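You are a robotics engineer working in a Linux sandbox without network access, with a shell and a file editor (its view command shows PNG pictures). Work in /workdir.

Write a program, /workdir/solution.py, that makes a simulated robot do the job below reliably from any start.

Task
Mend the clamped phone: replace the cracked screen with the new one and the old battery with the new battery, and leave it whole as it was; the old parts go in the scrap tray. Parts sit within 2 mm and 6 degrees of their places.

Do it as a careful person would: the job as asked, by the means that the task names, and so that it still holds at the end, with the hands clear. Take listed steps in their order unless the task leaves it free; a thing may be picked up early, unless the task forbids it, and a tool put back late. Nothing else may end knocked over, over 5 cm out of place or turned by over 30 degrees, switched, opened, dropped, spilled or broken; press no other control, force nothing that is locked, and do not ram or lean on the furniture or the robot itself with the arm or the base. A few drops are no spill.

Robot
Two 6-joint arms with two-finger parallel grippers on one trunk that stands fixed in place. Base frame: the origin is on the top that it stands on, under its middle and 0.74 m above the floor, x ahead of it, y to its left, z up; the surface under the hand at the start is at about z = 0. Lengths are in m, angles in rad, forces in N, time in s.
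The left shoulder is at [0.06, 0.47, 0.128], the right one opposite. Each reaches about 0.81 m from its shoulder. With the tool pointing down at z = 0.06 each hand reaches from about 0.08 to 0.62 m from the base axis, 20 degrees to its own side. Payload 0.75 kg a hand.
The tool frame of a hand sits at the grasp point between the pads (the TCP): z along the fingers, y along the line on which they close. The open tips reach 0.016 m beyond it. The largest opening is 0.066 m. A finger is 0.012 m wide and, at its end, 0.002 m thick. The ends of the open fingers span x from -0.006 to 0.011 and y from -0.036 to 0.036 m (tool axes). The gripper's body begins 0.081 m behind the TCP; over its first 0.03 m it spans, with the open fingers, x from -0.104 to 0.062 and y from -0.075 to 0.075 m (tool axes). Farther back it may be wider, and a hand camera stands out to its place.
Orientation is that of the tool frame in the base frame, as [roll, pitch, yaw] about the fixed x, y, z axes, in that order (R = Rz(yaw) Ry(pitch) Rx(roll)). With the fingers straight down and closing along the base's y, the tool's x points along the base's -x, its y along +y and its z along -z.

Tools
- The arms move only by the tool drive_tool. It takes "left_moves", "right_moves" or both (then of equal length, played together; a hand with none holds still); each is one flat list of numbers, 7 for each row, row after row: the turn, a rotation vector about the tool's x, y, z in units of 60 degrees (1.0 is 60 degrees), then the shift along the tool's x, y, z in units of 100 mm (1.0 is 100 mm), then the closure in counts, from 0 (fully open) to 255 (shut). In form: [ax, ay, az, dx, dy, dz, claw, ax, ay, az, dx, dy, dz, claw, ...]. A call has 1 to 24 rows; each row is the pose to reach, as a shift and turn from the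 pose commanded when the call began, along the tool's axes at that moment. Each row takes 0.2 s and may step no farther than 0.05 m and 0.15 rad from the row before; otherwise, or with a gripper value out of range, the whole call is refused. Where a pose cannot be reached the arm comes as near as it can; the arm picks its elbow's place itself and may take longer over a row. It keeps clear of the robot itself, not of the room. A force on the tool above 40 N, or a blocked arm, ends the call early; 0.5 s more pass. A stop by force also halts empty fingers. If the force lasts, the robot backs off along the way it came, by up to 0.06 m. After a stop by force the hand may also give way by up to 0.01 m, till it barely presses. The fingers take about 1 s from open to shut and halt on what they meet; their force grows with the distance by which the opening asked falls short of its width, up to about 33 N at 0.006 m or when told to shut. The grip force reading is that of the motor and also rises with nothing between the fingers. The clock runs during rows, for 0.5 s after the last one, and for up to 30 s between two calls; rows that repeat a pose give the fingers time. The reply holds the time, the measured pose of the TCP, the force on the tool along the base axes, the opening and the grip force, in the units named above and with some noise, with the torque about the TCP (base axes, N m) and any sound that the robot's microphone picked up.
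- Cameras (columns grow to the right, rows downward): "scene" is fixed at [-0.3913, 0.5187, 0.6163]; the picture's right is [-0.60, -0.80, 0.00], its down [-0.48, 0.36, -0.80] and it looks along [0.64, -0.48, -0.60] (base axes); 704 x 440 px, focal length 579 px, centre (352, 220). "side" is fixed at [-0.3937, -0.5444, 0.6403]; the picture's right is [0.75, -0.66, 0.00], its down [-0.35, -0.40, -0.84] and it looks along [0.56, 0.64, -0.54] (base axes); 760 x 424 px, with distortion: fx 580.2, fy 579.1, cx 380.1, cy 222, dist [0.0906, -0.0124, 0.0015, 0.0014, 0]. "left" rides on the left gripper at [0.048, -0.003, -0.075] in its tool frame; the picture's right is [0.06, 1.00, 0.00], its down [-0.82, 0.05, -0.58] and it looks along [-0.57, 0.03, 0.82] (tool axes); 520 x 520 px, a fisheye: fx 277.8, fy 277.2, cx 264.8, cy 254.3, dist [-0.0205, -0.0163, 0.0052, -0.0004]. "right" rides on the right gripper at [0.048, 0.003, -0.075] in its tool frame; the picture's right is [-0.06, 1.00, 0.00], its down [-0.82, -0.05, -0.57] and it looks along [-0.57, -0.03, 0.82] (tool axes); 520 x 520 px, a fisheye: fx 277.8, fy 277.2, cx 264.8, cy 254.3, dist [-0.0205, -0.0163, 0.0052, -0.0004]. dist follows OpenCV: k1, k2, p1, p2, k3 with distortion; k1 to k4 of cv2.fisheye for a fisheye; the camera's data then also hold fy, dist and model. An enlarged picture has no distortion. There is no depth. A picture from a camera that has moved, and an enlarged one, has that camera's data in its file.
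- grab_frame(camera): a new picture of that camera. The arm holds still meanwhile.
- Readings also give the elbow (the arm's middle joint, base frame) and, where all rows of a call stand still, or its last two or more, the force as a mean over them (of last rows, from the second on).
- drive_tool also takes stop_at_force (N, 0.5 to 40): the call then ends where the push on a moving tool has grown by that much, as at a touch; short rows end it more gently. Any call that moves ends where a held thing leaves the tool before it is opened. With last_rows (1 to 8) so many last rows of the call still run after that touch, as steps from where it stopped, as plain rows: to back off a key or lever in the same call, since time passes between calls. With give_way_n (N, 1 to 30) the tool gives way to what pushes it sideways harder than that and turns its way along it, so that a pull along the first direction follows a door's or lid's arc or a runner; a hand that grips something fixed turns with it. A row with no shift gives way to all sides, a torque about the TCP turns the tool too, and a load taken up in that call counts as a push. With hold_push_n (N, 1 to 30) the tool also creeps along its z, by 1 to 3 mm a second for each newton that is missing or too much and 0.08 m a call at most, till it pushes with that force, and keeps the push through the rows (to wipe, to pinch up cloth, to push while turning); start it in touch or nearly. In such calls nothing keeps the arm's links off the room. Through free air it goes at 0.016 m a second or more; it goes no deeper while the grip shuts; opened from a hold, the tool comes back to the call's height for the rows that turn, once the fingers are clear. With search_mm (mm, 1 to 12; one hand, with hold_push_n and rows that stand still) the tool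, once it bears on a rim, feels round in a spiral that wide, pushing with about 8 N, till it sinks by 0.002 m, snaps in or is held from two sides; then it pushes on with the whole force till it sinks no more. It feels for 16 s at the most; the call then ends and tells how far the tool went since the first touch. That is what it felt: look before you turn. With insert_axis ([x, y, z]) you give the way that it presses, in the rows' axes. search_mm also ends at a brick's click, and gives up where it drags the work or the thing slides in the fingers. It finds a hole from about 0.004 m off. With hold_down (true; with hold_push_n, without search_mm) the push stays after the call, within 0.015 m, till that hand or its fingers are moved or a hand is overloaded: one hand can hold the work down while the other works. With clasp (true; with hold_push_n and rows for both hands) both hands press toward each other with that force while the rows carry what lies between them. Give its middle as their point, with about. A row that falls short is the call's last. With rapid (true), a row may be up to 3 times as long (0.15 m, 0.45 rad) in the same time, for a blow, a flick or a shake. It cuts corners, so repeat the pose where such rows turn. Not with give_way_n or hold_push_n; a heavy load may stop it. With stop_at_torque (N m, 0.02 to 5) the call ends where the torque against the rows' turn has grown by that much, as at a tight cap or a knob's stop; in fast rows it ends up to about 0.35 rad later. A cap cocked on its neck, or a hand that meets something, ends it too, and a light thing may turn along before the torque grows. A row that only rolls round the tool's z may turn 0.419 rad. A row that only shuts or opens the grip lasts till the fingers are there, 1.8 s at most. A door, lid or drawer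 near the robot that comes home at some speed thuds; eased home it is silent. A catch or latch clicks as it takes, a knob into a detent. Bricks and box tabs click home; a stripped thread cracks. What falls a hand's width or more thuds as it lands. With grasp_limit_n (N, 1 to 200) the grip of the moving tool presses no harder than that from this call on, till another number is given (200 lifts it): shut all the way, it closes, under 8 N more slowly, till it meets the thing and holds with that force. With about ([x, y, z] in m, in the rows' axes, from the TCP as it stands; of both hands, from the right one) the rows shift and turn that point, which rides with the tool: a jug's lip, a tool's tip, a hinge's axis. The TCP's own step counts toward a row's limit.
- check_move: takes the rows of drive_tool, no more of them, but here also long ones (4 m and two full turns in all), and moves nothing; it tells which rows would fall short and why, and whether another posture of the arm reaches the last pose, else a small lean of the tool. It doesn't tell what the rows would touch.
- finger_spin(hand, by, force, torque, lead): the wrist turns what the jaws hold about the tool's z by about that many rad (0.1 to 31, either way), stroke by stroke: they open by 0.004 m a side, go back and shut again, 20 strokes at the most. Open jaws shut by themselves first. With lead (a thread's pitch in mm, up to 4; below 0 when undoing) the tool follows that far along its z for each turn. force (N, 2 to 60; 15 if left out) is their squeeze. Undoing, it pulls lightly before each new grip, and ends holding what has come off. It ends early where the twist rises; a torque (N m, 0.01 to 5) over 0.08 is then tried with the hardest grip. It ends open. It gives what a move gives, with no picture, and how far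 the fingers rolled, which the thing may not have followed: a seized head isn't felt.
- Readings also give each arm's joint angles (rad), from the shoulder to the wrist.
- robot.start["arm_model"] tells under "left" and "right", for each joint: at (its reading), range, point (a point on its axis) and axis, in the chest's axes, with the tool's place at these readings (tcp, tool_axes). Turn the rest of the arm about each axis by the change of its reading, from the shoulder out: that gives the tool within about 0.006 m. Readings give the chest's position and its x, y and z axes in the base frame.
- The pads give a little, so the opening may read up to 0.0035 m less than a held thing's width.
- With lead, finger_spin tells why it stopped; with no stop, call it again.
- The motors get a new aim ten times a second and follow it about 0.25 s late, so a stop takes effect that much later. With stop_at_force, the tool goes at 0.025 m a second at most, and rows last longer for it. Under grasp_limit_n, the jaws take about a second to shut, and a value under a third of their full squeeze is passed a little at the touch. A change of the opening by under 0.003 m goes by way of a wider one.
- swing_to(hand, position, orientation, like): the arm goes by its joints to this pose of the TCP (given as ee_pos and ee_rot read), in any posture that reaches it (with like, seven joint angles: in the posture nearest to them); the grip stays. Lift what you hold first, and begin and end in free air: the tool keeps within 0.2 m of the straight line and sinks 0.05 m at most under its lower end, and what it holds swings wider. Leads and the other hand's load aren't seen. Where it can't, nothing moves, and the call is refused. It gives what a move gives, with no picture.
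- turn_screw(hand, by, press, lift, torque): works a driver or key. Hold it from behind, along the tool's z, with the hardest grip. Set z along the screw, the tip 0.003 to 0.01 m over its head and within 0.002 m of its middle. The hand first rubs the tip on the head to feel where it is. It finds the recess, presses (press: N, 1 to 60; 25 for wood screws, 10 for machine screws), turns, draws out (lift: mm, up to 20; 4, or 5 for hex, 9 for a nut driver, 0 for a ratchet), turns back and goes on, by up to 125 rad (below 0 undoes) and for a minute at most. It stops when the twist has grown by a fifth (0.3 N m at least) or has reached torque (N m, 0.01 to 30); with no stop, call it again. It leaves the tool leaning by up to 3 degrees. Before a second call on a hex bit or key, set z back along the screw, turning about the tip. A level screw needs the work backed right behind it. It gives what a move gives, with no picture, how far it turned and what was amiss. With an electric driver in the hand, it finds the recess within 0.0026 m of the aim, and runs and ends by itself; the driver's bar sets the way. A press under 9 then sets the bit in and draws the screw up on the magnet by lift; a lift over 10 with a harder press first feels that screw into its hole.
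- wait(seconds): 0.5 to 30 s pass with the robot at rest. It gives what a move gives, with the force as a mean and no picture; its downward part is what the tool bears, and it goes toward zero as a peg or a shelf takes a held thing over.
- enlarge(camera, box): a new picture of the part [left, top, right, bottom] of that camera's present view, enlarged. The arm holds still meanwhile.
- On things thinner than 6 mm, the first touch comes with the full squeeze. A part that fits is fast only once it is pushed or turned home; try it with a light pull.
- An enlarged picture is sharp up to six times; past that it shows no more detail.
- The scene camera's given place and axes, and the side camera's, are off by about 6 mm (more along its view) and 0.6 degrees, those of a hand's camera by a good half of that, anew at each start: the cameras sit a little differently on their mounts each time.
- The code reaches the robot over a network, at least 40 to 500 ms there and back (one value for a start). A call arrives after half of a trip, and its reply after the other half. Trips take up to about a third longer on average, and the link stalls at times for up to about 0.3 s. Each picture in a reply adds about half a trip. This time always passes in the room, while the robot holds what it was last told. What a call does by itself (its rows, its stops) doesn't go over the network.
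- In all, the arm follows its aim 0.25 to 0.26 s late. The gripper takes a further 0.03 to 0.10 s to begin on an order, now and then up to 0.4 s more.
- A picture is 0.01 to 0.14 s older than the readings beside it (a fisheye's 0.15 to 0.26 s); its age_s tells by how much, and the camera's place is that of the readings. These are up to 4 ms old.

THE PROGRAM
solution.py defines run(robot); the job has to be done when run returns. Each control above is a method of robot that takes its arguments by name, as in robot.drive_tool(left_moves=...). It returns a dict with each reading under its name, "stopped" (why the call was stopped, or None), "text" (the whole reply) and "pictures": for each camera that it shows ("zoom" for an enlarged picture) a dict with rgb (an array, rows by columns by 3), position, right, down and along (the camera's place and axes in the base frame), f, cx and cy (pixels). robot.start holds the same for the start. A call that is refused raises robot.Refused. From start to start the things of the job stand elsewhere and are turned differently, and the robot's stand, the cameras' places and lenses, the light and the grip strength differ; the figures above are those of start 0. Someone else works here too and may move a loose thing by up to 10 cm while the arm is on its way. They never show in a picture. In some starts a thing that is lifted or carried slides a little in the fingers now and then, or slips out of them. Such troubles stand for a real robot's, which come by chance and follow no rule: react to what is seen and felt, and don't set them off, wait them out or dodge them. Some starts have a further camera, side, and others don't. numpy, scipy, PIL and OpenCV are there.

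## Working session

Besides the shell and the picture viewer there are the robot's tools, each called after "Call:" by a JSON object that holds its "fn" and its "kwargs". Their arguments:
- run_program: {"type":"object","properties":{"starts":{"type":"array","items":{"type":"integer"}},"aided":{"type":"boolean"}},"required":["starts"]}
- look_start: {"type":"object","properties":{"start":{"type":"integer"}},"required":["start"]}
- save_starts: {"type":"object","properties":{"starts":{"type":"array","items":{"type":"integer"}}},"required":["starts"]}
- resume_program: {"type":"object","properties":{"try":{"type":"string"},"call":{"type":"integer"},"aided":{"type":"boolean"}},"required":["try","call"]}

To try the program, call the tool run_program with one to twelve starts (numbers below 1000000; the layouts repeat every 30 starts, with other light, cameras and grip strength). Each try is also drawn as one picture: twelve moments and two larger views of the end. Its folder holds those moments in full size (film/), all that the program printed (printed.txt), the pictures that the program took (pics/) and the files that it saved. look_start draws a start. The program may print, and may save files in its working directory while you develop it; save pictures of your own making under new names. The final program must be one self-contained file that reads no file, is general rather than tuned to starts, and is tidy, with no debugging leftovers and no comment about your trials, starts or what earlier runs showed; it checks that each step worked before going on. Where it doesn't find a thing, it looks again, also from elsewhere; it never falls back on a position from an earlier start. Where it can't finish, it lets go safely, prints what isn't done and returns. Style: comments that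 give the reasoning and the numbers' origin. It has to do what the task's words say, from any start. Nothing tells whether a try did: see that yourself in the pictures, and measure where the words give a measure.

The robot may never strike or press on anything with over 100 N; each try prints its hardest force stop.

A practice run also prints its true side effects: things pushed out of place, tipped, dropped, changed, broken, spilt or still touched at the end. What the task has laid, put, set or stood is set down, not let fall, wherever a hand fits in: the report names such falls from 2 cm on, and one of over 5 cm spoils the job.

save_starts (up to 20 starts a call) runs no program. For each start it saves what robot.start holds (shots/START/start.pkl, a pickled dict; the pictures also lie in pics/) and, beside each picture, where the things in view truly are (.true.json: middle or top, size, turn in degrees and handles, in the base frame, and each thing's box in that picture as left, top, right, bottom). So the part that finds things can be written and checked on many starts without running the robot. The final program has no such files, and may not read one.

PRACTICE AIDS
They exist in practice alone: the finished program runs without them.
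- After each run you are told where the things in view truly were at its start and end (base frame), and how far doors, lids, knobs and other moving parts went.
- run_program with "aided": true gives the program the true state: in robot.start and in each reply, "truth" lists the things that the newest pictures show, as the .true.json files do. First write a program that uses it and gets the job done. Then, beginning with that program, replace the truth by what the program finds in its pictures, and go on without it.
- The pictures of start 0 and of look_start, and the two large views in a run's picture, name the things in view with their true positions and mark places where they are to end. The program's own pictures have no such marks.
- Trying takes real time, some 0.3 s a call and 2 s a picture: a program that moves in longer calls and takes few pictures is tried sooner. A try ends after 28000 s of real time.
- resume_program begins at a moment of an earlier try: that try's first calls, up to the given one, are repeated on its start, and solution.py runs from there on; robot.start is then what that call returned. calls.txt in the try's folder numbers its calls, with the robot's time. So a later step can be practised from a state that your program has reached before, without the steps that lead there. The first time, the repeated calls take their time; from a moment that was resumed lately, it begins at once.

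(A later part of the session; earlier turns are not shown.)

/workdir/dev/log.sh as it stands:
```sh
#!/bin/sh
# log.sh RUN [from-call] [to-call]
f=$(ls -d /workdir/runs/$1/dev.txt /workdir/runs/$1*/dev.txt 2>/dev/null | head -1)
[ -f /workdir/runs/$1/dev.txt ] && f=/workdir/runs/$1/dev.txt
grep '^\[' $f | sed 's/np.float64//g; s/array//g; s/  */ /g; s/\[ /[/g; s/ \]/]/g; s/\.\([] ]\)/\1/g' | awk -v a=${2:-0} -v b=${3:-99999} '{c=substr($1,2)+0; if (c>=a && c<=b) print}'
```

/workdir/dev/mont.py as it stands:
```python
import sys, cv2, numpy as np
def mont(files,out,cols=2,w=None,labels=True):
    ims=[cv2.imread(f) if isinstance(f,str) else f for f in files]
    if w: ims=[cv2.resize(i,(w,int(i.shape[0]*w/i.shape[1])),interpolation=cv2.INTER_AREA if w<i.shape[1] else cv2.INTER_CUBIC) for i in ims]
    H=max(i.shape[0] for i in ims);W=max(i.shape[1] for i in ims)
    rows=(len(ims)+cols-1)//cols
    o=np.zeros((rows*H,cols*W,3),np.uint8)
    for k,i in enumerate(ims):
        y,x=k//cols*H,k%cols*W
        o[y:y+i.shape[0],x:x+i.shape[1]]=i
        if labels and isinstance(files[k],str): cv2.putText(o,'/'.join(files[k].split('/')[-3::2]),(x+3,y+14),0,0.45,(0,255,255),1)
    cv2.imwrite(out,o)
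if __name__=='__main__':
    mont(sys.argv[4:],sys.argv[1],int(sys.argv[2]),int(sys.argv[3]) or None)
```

```bash
cd /workdir; dev/log.sh 049_start46 460 495 | cut -c1-220;  dev/log.sh 049_start46 0 60 | grep search | cut -c1-220; ls runs/049_start46/o*; dev/log.sh 049_start38 70 165 | grep -v 'glide\|errors' | cut -c1-220; ls runs/049_start38/o*
```

```text
[460 646.8] open left 48.6 -> 48.9 0.1
[461 649.1] glide left [287 45 50] j6 -0.49 [0.66 -0.39 0.09] [0.1 0.1 0.1]
[465 651.5] follow clamp 0.93 moved [-0.12 0.15 0.42] [0.1 0.1 0] 
[465 651.5] follow coil plate 0.90 moved [0.05 -0.07 0.12] [0.3 0 0.1] in clamp [-0.1 -10.97 26.86] [0.1 -0.1 -0]
[465 651.5] off_seat 0.16
[465 651.5] errors [([5., -62., 107., 23., -71., -8]), ([19., 30., -51., -41., 61., -13])] shortfall [[[0.1, 0.9, -0.7, 1.1, 1.1, 0.0], [-1.2, 2.0, -2.3, 0.0, -0.9, -0.1]], [[-0.4, -0.9, 4.1, 1.5, -0.4, -0.0], [-1.7, -2.
[465 651.5] ==== STEP 9 put on the new screen
[465 651.5] grasp new screen left square at [0 0] width 59.6 rise 0.0 depth 4.2
[466 657.5] glide left [429 279 45] j6 -1.19 [2.39 0.33 0.56] [0.2 0.2 -0]
[467 659.0] open left 65.6 -> 66.0 0.0
[470 660.2] follow new screen 0.21 moved [8.32 0.73 0.84] [0.1 -4 -2.4] in clamp [147.23 227.72 20.86] [-10.3 -2.7 3.3]
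[470 660.2] !!!! TROUBLE the new screen is not where it was
[472 663.4] open right 66.0 -> 65.5 0.2
[474 665.5] open left 66.0 -> 66.0 0.0
[474 665.5] ==== STEP 9 put on the new screen
[475 668.0] glide left [348 280 78] j6 -1.18 [0.25 -1.4 -1] [0.2 -0.1 -0.1]
[476 673.5] glide left [344 275 78] j6 0.49 [0.03 0.52 -0.78] [0.1 0.1 -0.1]
[477 675.8] glide left [420 279 110] j6 0.49 [0.19 1.4 -0.09] [-0.1 0.2 -0]
[480 679.4] glide left [390 329 140] j6 0.41 [-1.63 0.03 -0.05] [0.1 0 -0.1]
[483 683.6] glide left [450 229 140] j6 0.56 [1.51 -0.1 0.26] [-0.1 0.2 0.1]
[489 689.6] search new screen 1.00 (([449.1, 287.2, 8]), (17.2), (0.2)) [0.45, 0.292, 0.003]
[489 689.6] JOINT new screen 1.00 (([449 , 287.1, 8.6]), (17.3), (1.0)) [[0.45, 0.292, 0.003], -72.0, 0]
[489 689.6] grasp new screen left square at [0 0] width 59.6 rise 0.0 depth 4.2
[490 693.7] glide left [348 258 91] j6 0.56 [1.33 -0.14 -1.11] [0 -0 -0.1]
[491 698.0] glide left [351 262 91] j6 -0.81 [1.14 -0.02 0.3] [-0.1 0.1 0]
[492 700.7] glide left [449 287 42] j6 -0.81 [2.32 -0.54 1.58] [0.2 -0.1 -0.4]
[493 701.8] open left 65.6 -> 66.0 0.0
[11 12.8] search clamp 0.99 (([300.8, 49 , -6.4]), (178.5), (2.2)) None
[15 22.7] search clamp 0.99 (([288.3, 46.2, 2]), (1.2), (2.8)) None
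[22 31.6] search clamp 1.00 (([284.2, 47.5, -1.2]), (1.3), (2.9)) None
[28 44.9] search clamp 1.00 (([298.1, 51.6, -4.3]), (-1.4), (2.1)) None
[31 49.3] search scrap tray 1.00 (([310 , -190.3, 20.3]), (179.5), (0.6)) [0.318, -0.185, 0.012]
[37 60.1] search new battery 1.00 (([310 , 289.3, 17.8]), (2.4), (1.8)) [0.313, 0.303, 0.014]
[41 65.8] search new screen 0.00 None [0.45, 0.292, 0.003]
[44 71.6] search new screen 0.81 (([429.3, 278.9, 20.4]), (4.6), (10.7)) [0.45, 0.292, 0.003]
runs/049_start46/o0041_new_screen.jpg
runs/049_start46/o0141_coil_plate.jpg
runs/049_start46/o0470_new_screen.jpg
[70 125.7] HEARD pop
[73 128.5] follow clamp 1.00 moved [0.02 -0.01 -0.06] [0 0 0] 
[73 128.5] follow cracked screen 0.83 moved [0.22 -0.25 0.37] [0.3 0.3 0] in clamp [0.97 0.25 49.68] [0.4 -0 -0.1]
[73 128.5] hold [0.22 0.34 4.43] [0.2 0.4 0]
[74 132.6] STOPPED stopped in row 13 (right hand): the held thing left the tool; the commanded pose is now the measured one
[75 133.6] !!!! TROUBLE the cracked screen has left the fingers
[77 136.7] open right 66.0 -> 66.1 0.0
[79 139.0] open left 66.0 -> 66.0 0.0
[79 139.0] ==== STEP 1 scrap the cracked screen
[91 159.8] search cracked screen 0.86 (([296.5, -158 , 27.8]), (-178.9), (14.2)) [0.289, -0.163, 0.023]
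[91 159.8] JOINT cracked screen 0.87 (([296.6, -157.9, 28.1]), (-178.7), (13.7)) [[0.289, -0.163, 0.023], -88.0, 14]
[91 159.8] grasp cracked screen right square at [0 0] width 59.6 rise 0.0 depth 4.2
[95 174.4] open right 65.6 -> 66.1 0.1
[98 175.8] follow cracked screen 0.37 moved [-2.74 -1.25 0.8] [0.3 -0.5 0.1] in clamp [10.82 -171.9 29.11] [-2.3 20.6 -176.4]
[98 175.8] !!!! TROUBLE the cracked screen is not where it was
[100 179.6] open right 66.0 -> 66.1 0.2
[102 181.9] open left 66.0 -> 66.0 0.1
[102 181.9] ==== STEP 1 scrap the cracked screen
[118 208.6] follow clamp 0.99 moved [6.59 0.62 2.17] [-0.4 -0.3 -0.1] 
[118 208.6] search cracked screen 0.93 (([295 , -158.2, 28.9]), (-179.0), (13.7)) [0.289, -0.163, 0.023]
[118 208.6] search cracked screen 0.89 (([295.1, -156.4, 28.4]), (0.2), (9.5)) [0.289, -0.163, 0.023]
[118 208.6] search cracked screen 0.92 (([294.9, -158.3, 29]), (1.1), (14.1)) [0.289, -0.163, 0.023]
[118 208.6] search cracked screen 0.96 (([293.7, -156.5, 27.2]), (0.9), (12.9)) [0.289, -0.163, 0.023]
[118 208.6] search cracked screen 0.96 (([293.7, -156.5, 27.2]), (0.9), (13.0)) [0.289, -0.163, 0.023]
[118 208.6] search cracked screen 0.96 (([293.7, -156.5, 27.2]), (0.9), (13.0)) [0.289, -0.163, 0.023]
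[118 208.6] search cracked screen 0.99 (([285.3, -158.7, 23.6]), (-179.2), (13.6)) [0.289, -0.163, 0.023]
[118 208.6] search cracked screen 0.99 (([285.3, -158.7, 23.7]), (-179.2), (13.7)) [0.289, -0.163, 0.023]
[118 208.6] search cracked screen 0.99 (([285.2, -158.7, 23.8]), (0.8), (13.7)) [0.289, -0.163, 0.023]
[118 208.6] JOINT cracked screen 0.66 (([293.9, -158.6, 30.5]), (0.8), (17.7)) [[0.289, -0.163, 0.023], -88.0, 14]
[118 208.6] grasp cracked screen right square at [0 0] width 59.6 rise 0.0 depth 4.2
[122 228.0] open right 65.6 -> 66.1 0.1
[125 229.4] follow cracked screen 0.31 moved [-0.61 -1.72 1.24] [-0 2.1 -0.3] in clamp [4.86 -175.8 31.13] [17.6 1.8 2]
[125 229.4] !!!! TROUBLE the cracked screen is not where it was
[127 232.9] open right 66.0 -> 66.1 0.2
[129 235.3] open left 66.0 -> 66.0 0.0
[129 235.3] ==== STEP 1 scrap the cracked screen
[143 260.0] search cracked screen 0.37 (([286.7, -98.7, 25.7]), (173.9), (4.3)) [0.289, -0.163, 0.023]
[143 260.0] search cracked screen 0.42 (([285.1, -109 , 23.3]), (172.0), (0.7)) [0.289, -0.163, 0.023]
[143 260.0] search cracked screen 0.42 (([304.4, -129.2, 23.6]), (177.8), (1.4)) [0.289, -0.163, 0.023]
[143 260.0] search cracked screen 0.96 (([288.3, -159.5, 25.2]), (0.9), (14.0)) [0.289, -0.163, 0.023]
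[143 260.0] search cracked screen 0.97 (([288.5, -158.4, 24.8]), (0.4), (11.4)) [0.289, -0.163, 0.023]
[143 260.0] search cracked screen 0.97 (([288.5, -158.5, 24.9]), (0.4), (11.6)) [0.289, -0.163, 0.023]
[143 260.0] search cracked screen 0.96 (([287.1, -157.3, 24.4]), (-179.1), (13.4)) [0.289, -0.163, 0.023]
[143 260.0] search cracked screen 0.96 (([287.1, -157.3, 24.4]), (-179.0), (13.4)) [0.289, -0.163, 0.023]
[143 260.0] search cracked screen 0.96 (([287.1, -157.3, 24.4]), (1.0), (13.5)) [0.289, -0.163, 0.023]
[143 260.0] JOINT cracked screen 0.84 (([287.1, -156.3, 25.4]), (-179.0), (12.4)) [[0.289, -0.163, 0.023], -88.0, 14]
[143 260.0] grasp cracked screen right square at [0 0] width 59.6 rise 0.0 depth 4.2
[147 282.4] open right 65.6 -> 66.1 0.1
[150 283.8] follow cracked screen 0.71 moved [0.69 3.23 0.22] [-2.2 -1.6 -0.4] in clamp [-2.05 -174.82 24.92] [-0.6 22.3 -176.5]
[150 283.8] grasp cracked screen right square at [0 0] width 59.6 rise 0.0 depth 4.2
[154 289.6] follow cracked screen 0.75 moved [-0.58 0.29 0.14] [-0 -0.2 -0] in clamp [-1.46 -175.11 24.99] [-0.9 22.4 -176.5]
[155 292.7] settle right 1 [-0.56 0.58 -0.89] [0 -0.1 -0.1]
[158 294.1] follow cracked screen 0.82 moved [-0.1 0.12 -0.12] [-0.1 -0.3 0] in clamp [-1.36 -175.19 24.84] [-1.4 22.5 -176.5]
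[161 301.1] settle right 3 [0.13 -0.67 -0.8] [0.3 -0.1 0.1]
[164 302.4] follow cracked screen 0.79 moved [0.11 -0.05 -0.15] [-0 -0.1 0] in clamp [-1.47 -175.11 24.7] [-1.6 22.5 -176.4]
runs/049_start38/o0098_cracked_screen.jpg
runs/049_start38/o0125_cracked_screen.jpg
runs/049_start38/o0143_cracked_screen.jpg
runs/049_start38/o0225_coil_plate.jpg
runs/049_start38/o0483_coil_plate.jpg
runs/049_start38/o0547_clamp.jpg
runs/049_start38/o0550_clamp.jpg
runs/049_start38/o0557_clamp.jpg
runs/049_start38/o0564_clamp.jpg
runs/049_start38/o0606_clamp.jpg
runs/049_start38/o0609_clamp.jpg
```

```bash
cd /workdir; python3 dev/mont.py dev/m1.png 2 700 runs/049_start34/o0067_scrap_tray.jpg runs/049_start46/o0470_new_screen.jpg runs/049_start38/o0098_cracked_screen.jpg runs/049_start38/o0125_cracked_screen.jpg; dev/log.sh 049_start34 100 160 | grep -v 'errors' | cut -c1-220 | grep -v 'settle\|touch\|open' | tail -32
```

```text
[110 200.8] glide right [290 50 39] j6 -0.44 [-0.42 0.01 1.39] [0.1 -0.1 -0.1]
[113 202.0] follow clamp 1.00 moved [0.38 0.94 -0.14] [0.1 0.1 -0] 
[113 202.0] follow cracked screen 0.76 moved [0.08 -0.04 0.49] [0.3 -0.2 -0.1] in clamp [-0.02 -0.12 31.05] [0.4 0.2 -0.1]
[117 205.8] follow clamp 0.99 moved [-0.11 -0.05 0.16] [-0.1 -0 -0] 
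[117 205.8] follow cracked screen 0.73 moved [-0 -0.64 -0.05] [-0 0.1 0] in clamp [-0.02 -0.76 30.99] [0.4 0.3 -0.1]
[123 212.2] follow clamp 1.00 moved [0.37 0.47 0.09] [-0.1 0 0.1] 
[123 212.2] follow cracked screen 0.72 moved [-0.1 -0.1 -0.34] [0.5 0.1 -0.1] in clamp [-0.12 -0.86 30.65] [0.9 0.4 -0.2]
[130 220.8] follow clamp 1.00 moved [-0.08 -0.14 -0.02] [0 -0 -0.1] 
[130 220.8] follow cracked screen 0.71 moved [0.06 0.84 0.18] [-0.7 0.1 0.2] in clamp [-0.05 -0.02 30.84] [0.1 0.5 0]
[132 226.0] glide right [290 50 46] j6 -0.44 [-0.34 -0.55 -0.06] [0.1 -0.1 -0]
[135 227.3] follow clamp 1.00 moved [-0.31 -0.49 0.08] [0.1 0 0] 
[135 227.3] follow cracked screen 0.91 moved [-0.08 0.62 0.47] [-0.2 -0.1 0.2] in clamp [0.94 1.59 49.67] [-0.2 -0.2 0.1]
[135 227.3] hold [-0.08 0.58 3.1] [-1.2 -0.1 0.2]
[136 232.6] glide right [306 -245 44] j6 -0.86 [1.02 0.98 0.68] [-0.1 0.3 -0.1]
[138 233.8] follow scrap tray 0.86 moved [-4.42 -0.31 -0.17] [0.1 0.1 -0.1] in clamp [42.98 -239.43 29.25] [-0.1 -0.5 179.8]
[139 236.4] glide right [311 -190 43] j6 -0.76 [-0.28 1.02 0.59] [-0.1 0 -0.1]
[142 237.6] follow cracked screen 0.63 moved [-0.4 0.33 -0.16] [-1 0.4 0.7] in clamp [20.64 -238.55 45.56] [-0.7 0.5 0.7]
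[142 237.6] hold [-0.47 0.91 2.94] [-2.2 0.3 0.9]
[143 240.9] glide right [311 -190 17] j6 -0.76 [0.85 -0.12 -0.01] [-0.1 0.1 -0.1]
[146 246.6] glide right [311 -191 50] j6 -0.76 [0.75 -0.41 0.11] [0 0.1 0.2]
[150 249.0] follow cracked screen 0.92 moved [0.25 -1.13 -1.03] [-0.4 0.6 -1.1] in clamp [22.31 -240.62 14.65] [0.1 0.5 -1.1]
[150 249.0] ==== STEP 2 look inside the phone
[151 252.5] glide right [295 -266 115] j6 -0.76 [0.41 -0.68 -0.52] [0 -0.1 -0.1]
[152 256.9] glide right [292 -262 115] j6 0.50 [-0.13 -0.72 0.59] [-0 0 0.3]
[153 259.4] glide right [280 -340 180] j6 0.50 [-1.36 -0.42 0.42] [0.1 0 -0]
[154 263.8] glide left [325 68 70] j6 1.01 [-0.2 0.86 -1.29] [0.1 0 -0.1]
[156 265.0] follow clamp 1.00 moved [0.71 -0.44 1.84] [-0.2 0.1 0.1] 
[156 265.0] ==== STEP 3 take out the coil plate
[157 268.6] glide left [270 68 200] j6 1.11 [-0.59 -0.65 -2.27] [0.1 -0 -0.1]
[159 269.8] follow clamp 0.96 moved [1.14 -0.81 -1.51] [-0 0 -0.1] 
[159 269.8] grasp coil plate left square at [0 0] width 42.6 rise 0.0 depth 4.0
[160 273.4] glide left [280 63 128] j6 1.11 [0.95 -1.34 -0.41] [-0.1 0 0.1]
```

View /workdir/dev/m1.png

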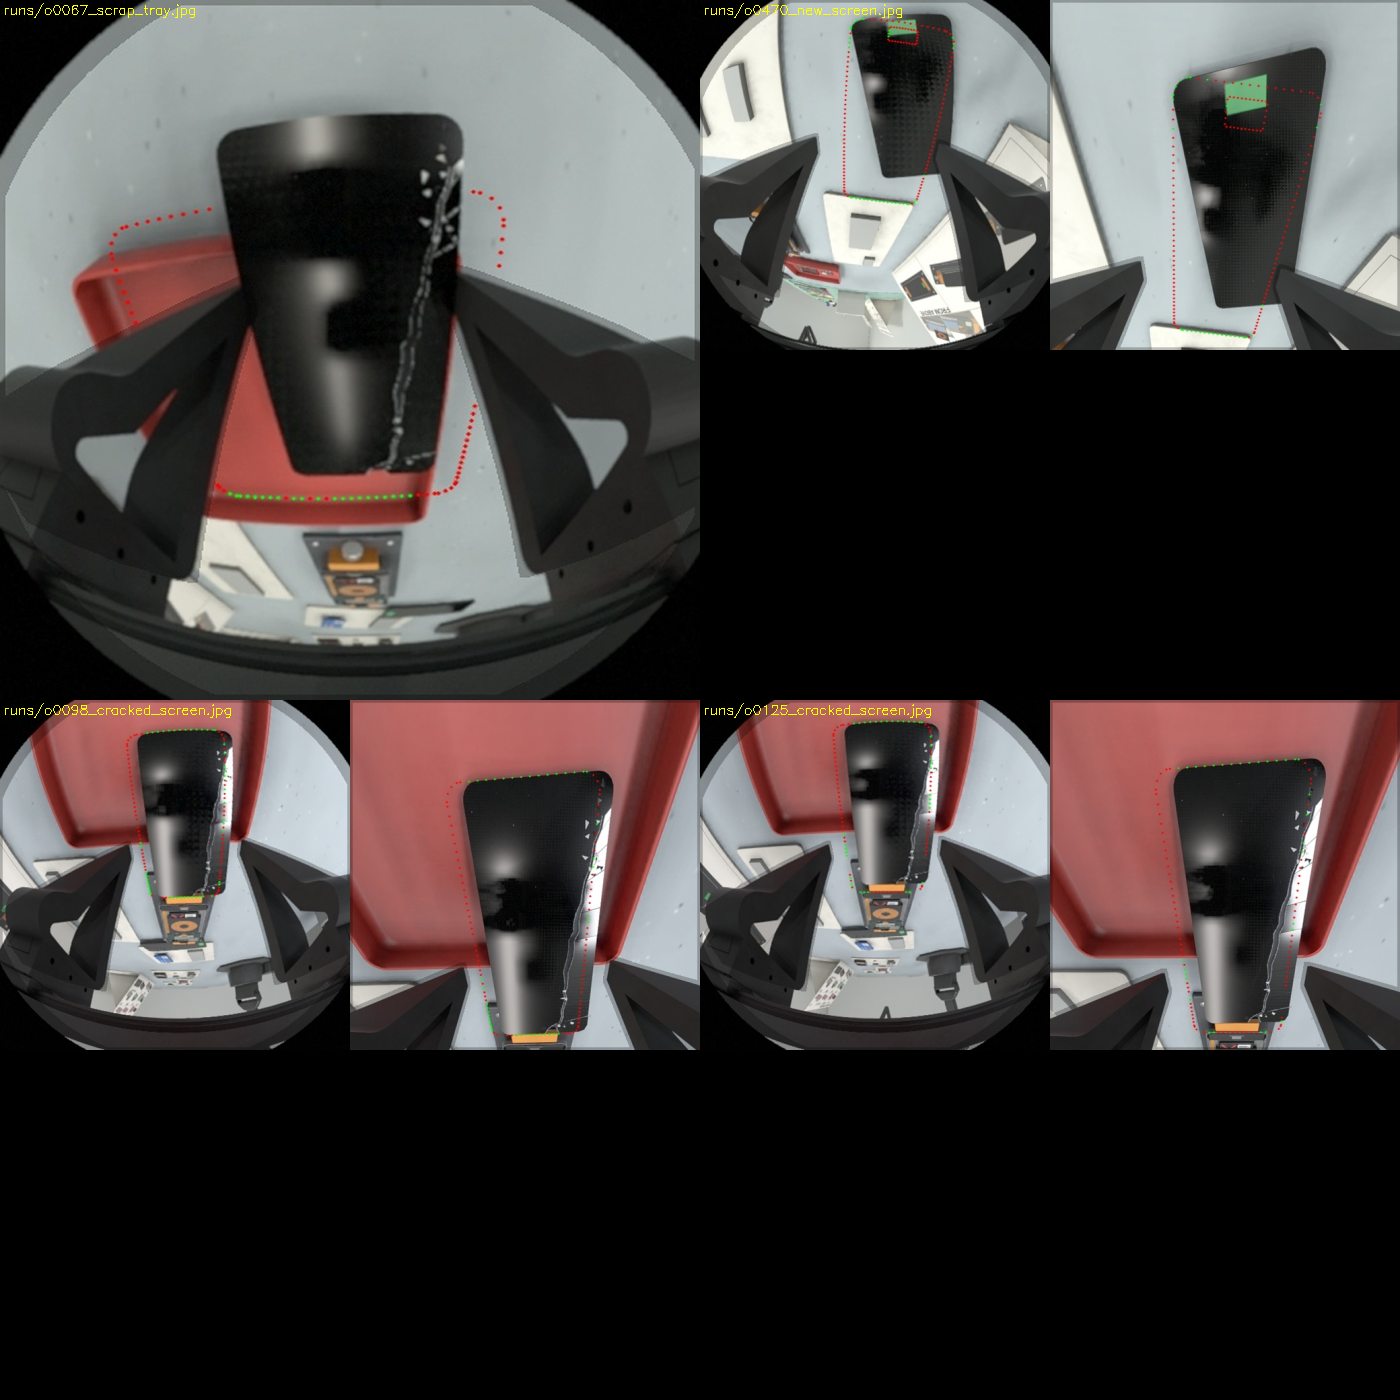

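```bash
cd /workdir; cat dev/v.py; cat dev/sub.py
```

```text
import sys,glob,json,pickle,time; sys.path.insert(0,'/workdir/dev')
from mont import mont
from plot import panel,save
for f in sorted(glob.glob('/workdir/src/*.py')): exec(compile(open(f).read(),f,'exec'))
np.set_printoptions(precision=2,suppress=True,linewidth=170)
def load(f):
    f=f.replace('.png','').replace('.json','')
    p=json.load(open(f+'.json')); p['rgb']=cv2.imread(f+'.png')[:,:,::-1].copy(); p['file']=f
    for k in ('position','right','down','along','dist'):
        if k in p: p[k]=np.array(p[k],float)
    return p
def draw(view,items,scale=1,gamma=0.7):
    im=cv2.resize((255*(view.light[:,:,::-1])**(gamma/2.2)*np.where(view.clear,1,.75)[...,None]).astype(np.uint8),None,fx=scale,fy=scale,interpolation=cv2.INTER_CUBIC)
    for thing,pose,*cov in items:
        e=Edges(view,thing,pose,cov[0] if cov else ()).seek(2)
        for a,m,w in zip(e.pixels,e.misses(pose),e.strength):
            cv2.circle(im,tuple(int(round(v*16)) for v in (a+.5)*scale-.5),14,(0,255,0) if abs(m)<1.2 and w>.2 else (0,0,255),-1,cv2.LINE_AA,4)
    return im
def truth(s):
    seen={}
    for f in glob.glob('/workdir/shots/%d/pics/*.true.json'%(s%30)):
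        for t in json.load(open(f))['things']:
            if 'centre' in t: seen[t['name']+('' if t['name']!='parts board' else str(t['size'][0]))]=t
    return seen
def all_things(inside=True):
    ts=[Thing("clamp",clamp_shapes()+(inside_shapes() if inside else []),(40,98),symmetric=True),tray(),screen("cracked screen",False),screen("new screen",True),battery("old battery",False),battery("new battery",True),coil(),bracket()]
    return {t.name:t for t in ts}
_index={}
def sights(run):
    run=glob.glob('/workdir/runs/'+run+'*')[0]
    L=pickle.load(open(run+'/log.pkl','rb'))['sights']
    _index[run]=[(f,json.load(open(f))) for f in sorted(glob.glob(run+'/pics/*.json')) if 'true' not in f]
    for s in L: s['run']=run
    return L
def replay(s):
    """views, thing, covers of a recorded sighting"""
    views=[]
    for pose,key,blank in zip(s['poses'],s['keys'],s['blanks']):
        c=[f for f,j in _index[s['run']] if np.allclose(j['position'],key[0],atol=2e-4) and abs(j['f']-key[1])<.2]
        ps=[load(f) for f in c]; p=min(ps,key=lambda p:abs(float(p['rgb'][::16,::16].sum())-key[3]))
        v=View(p,pose); v.file=p['file']
        if blank: v.blank_fingers(pose@blank[0],blank[1])
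        views.append(v)
    T=all_things(s['inside']); covers=[]; T['clamp'].fixed=s['call']>20
    for n,p in s['covers']: T[n].pose=p; covers.append(T[n])
    return views,T[s['name']],covers
def deg(e): return '%s %s' % (np.round(e[:3], 2), np.round(np.degrees(e[3:]), 1))
def sub(p,pairs):
    p='/workdir/'+p; s=open(p).read()
    for a,b in pairs:
        assert s.count(a)==1,(p,a,s.count(a))
        s=s.replace(a,b)
    open(p,'w').write(s)
def between(p,a,b,new):
    p='/workdir/'+p; s=open(p).read()
    i=s.index(a); j=s.index(b,i+1) if b else len(s)
    open(p,'w').write(s[:i]+new+s[j:])
```

Call:
{"fn": "run_program", "kwargs": {"starts": [31,32,33,36,39,42,45,47,48], "aided": true}}

```text
start 31: the program ran to its end; ended at 895 s after 516 calls; force stops 0; side effects: none; picture: runs/050_start31/film.png
truly, at the start (base frame, m): new battery middle [0.304, 0.269, 0.014], turned -92.0 degrees; new screen middle [0.415, 0.3, 0.003], turned 94.0 degrees; cracked screen middle [0.243, 0.01, 0.027], turned -90.0 degrees; scrap top [0.268, -0.235, 0.004], turned -90.0 degrees; parts board middle [0.383, 0.01, 0.006], turned -90.0 degrees; parts board middle [0.262, 0.271, 0.006], turned -92.0 degrees; scrap tray middle [0.268, -0.235, 0.012], turned -90.0 degrees; leaflet middle [0.566, 0.015, 0.133], turned -91.0 degrees; earpiece middle [0.275, 0.52, 0.007], turned -90.0 degrees; key mat middle [0.211, 0.525, 0.015], turned -90.0 degrees
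truly, at the end (base frame, m): new battery middle [0.243, 0.006, 0.023], turned -90.0 degrees; new screen middle [0.243, 0.01, 0.027], turned -90.0 degrees; cracked screen middle [0.246, -0.23, 0.007], turned -90.0 degrees; old battery middle [0.301, -0.225, 0.006], turned -90.0 degrees; scrap top [0.268, -0.235, 0.004], turned -90.0 degrees; parts board middle [0.262, 0.271, 0.006], turned -92.0 degrees; scrap tray middle [0.268, -0.235, 0.012], turned -90.0 degrees; key mat middle [0.211, 0.525, 0.015], turned -90.0 degrees; front shell middle [0.336, 0.565, 0.011], turned -90.0 degrees; parts board middle [0.273, 0.565, 0.006], turned -90.0 degrees; small display middle [0.211, 0.61, 0.014], turned -90.0 degrees; parts board middle [0.383, 0.01, 0.006], turned -90.0 degrees; leaflet middle [0.566, 0.015, 0.133], turned -91.0 degrees
The phone is mended.
516 END cpu 29

start 32: the program ran to its end; ended at 665 s after 483 calls; force stops 0; side effects: none; picture: runs/050_start32/film.png
truly, at the start (base frame, m): new battery middle [0.281, 0.222, 0.014], turned -89.0 degrees; new screen middle [0.102, 0.219, 0.006], turned -156.0 degrees; cracked screen middle [0.193, -0.04, 0.027], turned -90.0 degrees; scrap top [0.218, -0.285, 0.004], turned -90.0 degrees; parts board middle [0.333, -0.04, 0.006], turned -90.0 degrees; parts board middle [0.239, 0.223, 0.006], turned -89.0 degrees; leaflet middle [0.5, 0.005, 0.133], turned -90.0 degrees; scrap tray middle [0.218, -0.285, 0.012], turned -90.0 degrees; earpiece middle [0.225, 0.47, 0.007], turned -90.0 degrees; key mat middle [0.161, 0.475, 0.015], turned -90.0 degrees; front shell middle [0.286, 0.515, 0.011], turned -90.0 degrees; parts board middle [0.223, 0.515, 0.006], turned -90.0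 degrees
truly, at the end (base frame, m): new battery middle [0.193, -0.045, 0.023], turned -90.0 degrees; new screen middle [0.193, -0.04, 0.027], turned -90.0 degrees; cracked screen middle [0.198, -0.283, 0.007], turned -90.0 degrees; old battery middle [0.255, -0.276, 0.006], turned -90.0 degrees; scrap top [0.218, -0.285, 0.004], turned -90.0 degrees; scrap tray middle [0.218, -0.285, 0.012], turned -90.0 degrees; parts board middle [0.239, 0.223, 0.006], turned -89.0 degrees; front shell middle [0.286, 0.515, 0.011], turned -90.0 degrees; parts board middle [0.223, 0.515, 0.006], turned -90.0 degrees; parts board middle [0.333, -0.04, 0.006], turned -90.0 degrees; leaflet middle [0.5, 0.005, 0.133], turned -90.0 degrees; leaflet middle [0.467, 0.72, 0.133], turned -90.0 degrees
The phone is mended.
483 END cpu 33

start 33: the program ran to its end; ended at 597 s after 456 calls; force stops 0; side effects: none; picture: runs/050_start33/film.png
truly, at the start (base frame, m): new battery middle [0.35, 0.26, 0.014], turned -117.0 degrees; new screen middle [0.172, 0.058, 0.003], turned 156.0 degrees; cracked screen middle [0.293, 0.01, 0.027], turned -90.0 degrees; scrap top [0.318, -0.235, 0.004], turned -90.0 degrees; parts board middle [0.314, 0.28, 0.006], turned -117.0 degrees; parts board middle [0.433, 0.01, 0.006], turned -90.0 degrees; scrap tray middle [0.318, -0.235, 0.012], turned -90.0 degrees; leaflet middle [0.62, 0.007, 0.133], turned -92.0 degrees; earpiece middle [0.325, 0.52, 0.007], turned -90.0 degrees; key mat middle [0.261, 0.525, 0.015], turned -90.0 degrees
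truly, at the end (base frame, m): new battery middle [0.293, 0.005, 0.023], turned -90.0 degrees; new screen middle [0.293, 0.01, 0.027], turned -90.0 degrees; cracked screen middle [0.3, -0.234, 0.007], turned -90.0 degrees; old battery middle [0.355, -0.229, 0.006], turned -90.0 degrees; scrap top [0.318, -0.235, 0.004], turned -90.0 degrees; parts board middle [0.314, 0.28, 0.006], turned -117.0 degrees; scrap tray middle [0.318, -0.235, 0.012], turned -90.0 degrees; key mat middle [0.261, 0.525, 0.015], turned -90.0 degrees; parts board middle [0.323, 0.565, 0.006], turned -90.0 degrees; front shell middle [0.386, 0.565, 0.011], turned -90.0 degrees; display window middle [0.325, 0.605, 0.013], turned -90.0 degrees; small display middle [0.261, 0.61, 0.014], turned -90.0 degrees; parts board middle [0.433, 0.01, 0.006], turned -90.0 degrees
The phone is mended.
456 END cpu 32

start 36: the program ran to its end; ended at 818 s after 548 calls; force stops 0; side effects: none; picture: runs/050_start36/film.png
truly, at the start (base frame, m): new battery middle [0.225, 0.258, 0.014], turned -113.0 degrees; new screen middle [0.068, 0.24, 0.006], turned -31.0 degrees; cracked screen middle [0.243, 0.06, 0.027], turned -90.0 degrees; scrap top [0.268, -0.185, 0.004], turned -90.0 degrees; parts board middle [0.383, 0.06, 0.006], turned -90.0 degrees; leaflet middle [0.555, 0.031, 0.133], turned -91.0 degrees; scrap tray middle [0.268, -0.185, 0.012], turned -90.0 degrees; parts board middle [0.186, 0.275, 0.006], turned -113.0 degrees
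truly, at the end (base frame, m): new battery middle [0.243, 0.056, 0.023], turned -90.0 degrees; new screen middle [0.243, 0.06, 0.027], turned -90.0 degrees; cracked screen middle [0.248, -0.183, 0.007], turned -90.0 degrees; old battery middle [0.303, -0.179, 0.006], turned -90.0 degrees; scrap top [0.268, -0.185, 0.004], turned -90.0 degrees; parts board middle [0.186, 0.275, 0.006], turned -113.0 degrees; scrap tray middle [0.268, -0.185, 0.012], turned -90.0 degrees; key mat middle [0.211, 0.575, 0.015], turned -90.0 degrees; front shell middle [0.336, 0.615, 0.011], turned -90.0 degrees; parts board middle [0.273, 0.615, 0.006], turned -90.0 degrees; parts board middle [0.383, 0.06, 0.006], turned -90.0 degrees; small display middle [0.211, 0.66, 0.014], turned -90.0 degrees; leaflet middle [0.555, 0.031, 0.133], turned -91.0 degrees
141 STOPPED stopped in row 5 (left hand): the held thing left the tool; the commanded pose is now the measured one
Trying again: the coil plate has left the fingers.
The phone is mended.
548 END cpu 57

start 39: the program ran to its end; ended at 819 s after 494 calls; force stops 0; side effects: none; picture: runs/050_start39/film.png
truly, at the start (base frame, m): new battery middle [0.298, 0.263, 0.014], turned -106.0 degrees; new screen middle [0.232, 0.18, 0.006], turned 164.0 degrees; cracked screen middle [0.193, 0.01, 0.027], turned -90.0 degrees; scrap top [0.218, -0.235, 0.004], turned -90.0 degrees; parts board middle [0.258, 0.276, 0.006], turned -106.0 degrees; leaflet middle [0.518, -0.028, 0.133], turned -91.0 degrees; parts board middle [0.333, 0.01, 0.006], turned -90.0 degrees; scrap tray middle [0.218, -0.235, 0.012], turned -90.0 degrees; earpiece middle [0.225, 0.52, 0.007], turned -90.0 degrees; front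 shell middle [0.286, 0.565, 0.011], turned -90.0 degrees; key mat middle [0.161, 0.525, 0.015], turned -90.0 degrees; parts board middle [0.223, 0.565, 0.006], turned -90.0 degrees
truly, at the end (base frame, m): new battery middle [0.193, 0.006, 0.023], turned -90.0 degrees; new screen middle [0.193, 0.01, 0.027], turned -90.0 degrees; cracked screen middle [0.197, -0.232, 0.007], turned -90.0 degrees; old battery middle [0.255, -0.226, 0.006], turned -90.0 degrees; scrap top [0.218, -0.235, 0.004], turned -90.0 degrees; parts board middle [0.258, 0.276, 0.006], turned -106.0 degrees; scrap tray middle [0.218, -0.235, 0.012], turned -90.0 degrees; key mat middle [0.161, 0.525, 0.015], turned -90.0 degrees; front shell middle [0.286, 0.565, 0.011], turned -90.0 degrees; parts board middle [0.223, 0.565, 0.006], turned -90.0 degrees; display window middle [0.225, 0.605, 0.013], turned -90.0 degrees; small display middle [0.161, 0.61, 0.014], turned -90.0 degrees; parts board middle [0.333, 0.01, 0.006], turned -90.0 degrees; leaflet middle [0.518, -0.028, 0.133], turned -91.0 degrees
The phone is mended.
494 END cpu 29

start 42: the program ran to its end; ended at 660 s after 477 calls; force stops 0; side effects: none; picture: runs/050_start42/film.png
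truly, at the start (base frame, m): new battery middle [0.228, 0.268, 0.014], turned -81.0 degrees; new screen middle [0.087, 0.178, 0.006], turned -95.0 degrees; cracked screen middle [0.193, 0.01, 0.027], turned -90.0 degrees; scrap top [0.218, -0.235, 0.004], turned -90.0 degrees; leaflet middle [0.507, -0.063, 0.133], turned -88.0 degrees; parts board middle [0.333, 0.01, 0.006], turned -90.0 degrees; parts board middle [0.187, 0.263, 0.006], turned -81.0 degrees; scrap tray middle [0.218, -0.235, 0.012], turned -90.0 degrees; earpiece middle [0.225, 0.52, 0.007], turned -90.0 degrees; front shell middle [0.286, 0.565, 0.011], turned -90.0 degrees; key mat middle [0.161, 0.525, 0.015], turned -90.0 degrees; parts board middle [0.223, 0.565, 0.006], turned -90.0 degrees
truly, at the end (base frame, m): new battery middle [0.193, 0.005, 0.023], turned -90.0 degrees; new screen middle [0.193, 0.01, 0.027], turned -90.0 degrees; cracked screen middle [0.196, -0.232, 0.007], turned -90.0 degrees; old battery middle [0.253, -0.228, 0.006], turned -90.0 degrees; scrap top [0.218, -0.235, 0.004], turned -90.0 degrees; scrap tray middle [0.218, -0.235, 0.012], turned -90.0 degrees; parts board middle [0.187, 0.263, 0.006], turned -81.0 degrees; key mat middle [0.161, 0.525, 0.015], turned -90.0 degrees; front shell middle [0.286, 0.565, 0.011], turned -90.0 degrees; parts board middle [0.223, 0.565, 0.006], turned -90.0 degrees; display window middle [0.225, 0.605, 0.013], turned -90.0 degrees; small display middle [0.161, 0.61, 0.014], turned -90.0 degrees; leaflet middle [0.507, -0.063, 0.133], turned -88.0 degrees; parts board middle [0.333, 0.01, 0.006], turned -90.0 degrees
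The phone is mended.
477 END cpu 32

start 45: the program ran to its end; ended at 708 s after 491 calls; force stops 0; side effects: none; picture: runs/050_start45/film.png
truly, at the start (base frame, m): new battery middle [0.377, 0.252, 0.014], turned -95.0 degrees; new screen middle [0.176, 0.039, 0.003], turned -132.0 degrees; cracked screen middle [0.293, 0.01, 0.027], turned -90.0 degrees; scrap top [0.318, -0.235, 0.004], turned -90.0 degrees; scrap tray middle [0.318, -0.235, 0.012], turned -90.0 degrees; parts board middle [0.336, 0.258, 0.006], turned -95.0 degrees; parts board middle [0.433, 0.01, 0.006], turned -90.0 degrees; leaflet middle [0.622, 0.045, 0.133], turned -90.0 degrees; earpiece middle [0.325, 0.52, 0.007], turned -90.0 degrees
truly, at the end (base frame, m): new battery middle [0.293, 0.005, 0.023], turned -90.0 degrees; new screen middle [0.293, 0.01, 0.027], turned -90.0 degrees; cracked screen middle [0.297, -0.235, 0.007], turned -90.0 degrees; old battery middle [0.354, -0.229, 0.006], turned -90.0 degrees; scrap top [0.318, -0.235, 0.004], turned -90.0 degrees; parts board middle [0.336, 0.258, 0.006], turned -95.0 degrees; scrap tray middle [0.318, -0.235, 0.012], turned -90.0 degrees; key mat middle [0.261, 0.525, 0.015], turned -90.0 degrees; parts board middle [0.323, 0.565, 0.006], turned -90.0 degrees; front shell middle [0.386, 0.565, 0.011], turned -90.0 degrees; display window middle [0.325, 0.605, 0.013], turned -90.0 degrees; small display middle [0.261, 0.61, 0.014], turned -90.0 degrees; parts board middle [0.433, 0.01, 0.006], turned -90.0 degrees
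The phone is mended.
491 END cpu 31

start 47: the program ran to its end; ended at 713 s after 541 calls; force stops 0; side effects: none; picture: runs/050_start47/film.png
truly, at the start (base frame, m): new battery middle [0.183, 0.292, 0.014], turned -91.0 degrees; new screen middle [0.016, 0.235, 0.005], turned -106.0 degrees; cracked screen middle [0.193, 0.06, 0.027], turned -90.0 degrees; scrap top [0.218, -0.185, 0.004], turned -90.0 degrees; parts board middle [0.333, 0.06, 0.006], turned -90.0 degrees; leaflet middle [0.518, 0.103, 0.133], turned -89.0 degrees; scrap tray middle [0.218, -0.185, 0.012], turned -90.0 degrees; earpiece middle [0.225, 0.57, 0.007], turned -90.0 degrees; front shell middle [0.286, 0.615, 0.011], turned -90.0 degrees; key mat middle [0.161, 0.575, 0.015], turned -90.0 degrees; parts board middle [0.141, 0.294, 0.006], turned -91.0 degrees; parts board middle [0.223, 0.615, 0.006], turned -90.0 degrees; display window middle [0.225, 0.655, 0.013], turned -90.0 degrees; small display middle [0.161, 0.66, 0.014], turned -90.0 degrees
truly, at the end (base frame, m): new battery middle [0.193, 0.055, 0.023], turned -90.0 degrees; new screen middle [0.193, 0.06, 0.027], turned -90.0 degrees; cracked screen middle [0.198, -0.185, 0.007], turned -90.0 degrees; old battery middle [0.253, -0.18, 0.006], turned -90.0 degrees; scrap top [0.218, -0.185, 0.004], turned -90.0 degrees; parts board middle [0.141, 0.294, 0.006], turned -91.0 degrees; scrap tray middle [0.218, -0.185, 0.012], turned -90.0 degrees; earpiece middle [0.225, 0.57, 0.007], turned -90.0 degrees; key mat middle [0.161, 0.575, 0.015], turned -90.0 degrees; front shell middle [0.286, 0.615, 0.011], turned -90.0 degrees; parts board middle [0.333, 0.06, 0.006], turned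 -90.0 degrees; parts board middle [0.223, 0.615, 0.006], turned -90.0 degrees; leaflet middle [0.518, 0.103, 0.133], turned -89.0 degrees
Trying again: the new battery lies 2.1 mm off its place.
Trying again: a place is out of the arm's reach.
The phone is mended.
541 END cpu 59

start 48: the program ran to its end; ended at 627 s after 482 calls; force stops 0; side effects: none; picture: runs/050_start48/film.png
truly, at the start (base frame, m): new battery middle [0.299, 0.273, 0.014], turned -84.0 degrees; new screen middle [0.137, 0.078, 0.003], turned -69.0 degrees; cracked screen middle [0.293, 0.06, 0.027], turned -90.0 degrees; scrap top [0.318, -0.185, 0.004], turned -90.0 degrees; scrap tray middle [0.318, -0.185, 0.012], turned -90.0 degrees; parts board middle [0.257, 0.271, 0.006], turned -84.0 degrees; parts board middle [0.433, 0.06, 0.006], turned -90.0 degrees; leaflet middle [0.61, 0.019, 0.133], turned -93.0 degrees; earpiece middle [0.325, 0.57, 0.007], turned -90.0 degrees; key mat middle [0.261, 0.575, 0.015], turned -90.0 degrees; front shell middle [0.386, 0.615, 0.011], turned -90.0 degrees
truly, at the end (base frame, m): new battery middle [0.293, 0.056, 0.023], turned -90.0 degrees; new screen middle [0.293, 0.06, 0.027], turned -90.0 degrees; cracked screen middle [0.298, -0.183, 0.007], turned -90.0 degrees; old battery middle [0.354, -0.177, 0.006], turned -90.0 degrees; scrap top [0.318, -0.185, 0.004], turned -90.0 degrees; parts board middle [0.257, 0.271, 0.006], turned -84.0 degrees; scrap tray middle [0.318, -0.185, 0.012], turned -90.0 degrees; key mat middle [0.261, 0.575, 0.015], turned -90.0 degrees; parts board middle [0.323, 0.615, 0.006], turned -90.0 degrees; front shell middle [0.386, 0.615, 0.011], turned -90.0 degrees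; display window middle [0.325, 0.655, 0.013], turned -90.0 degrees; small display middle [0.261, 0.66, 0.014], turned -90.0 degrees; parts board middle [0.433, 0.06, 0.006], turned -90.0 degrees
The phone is mended.
482 END cpu 33
```

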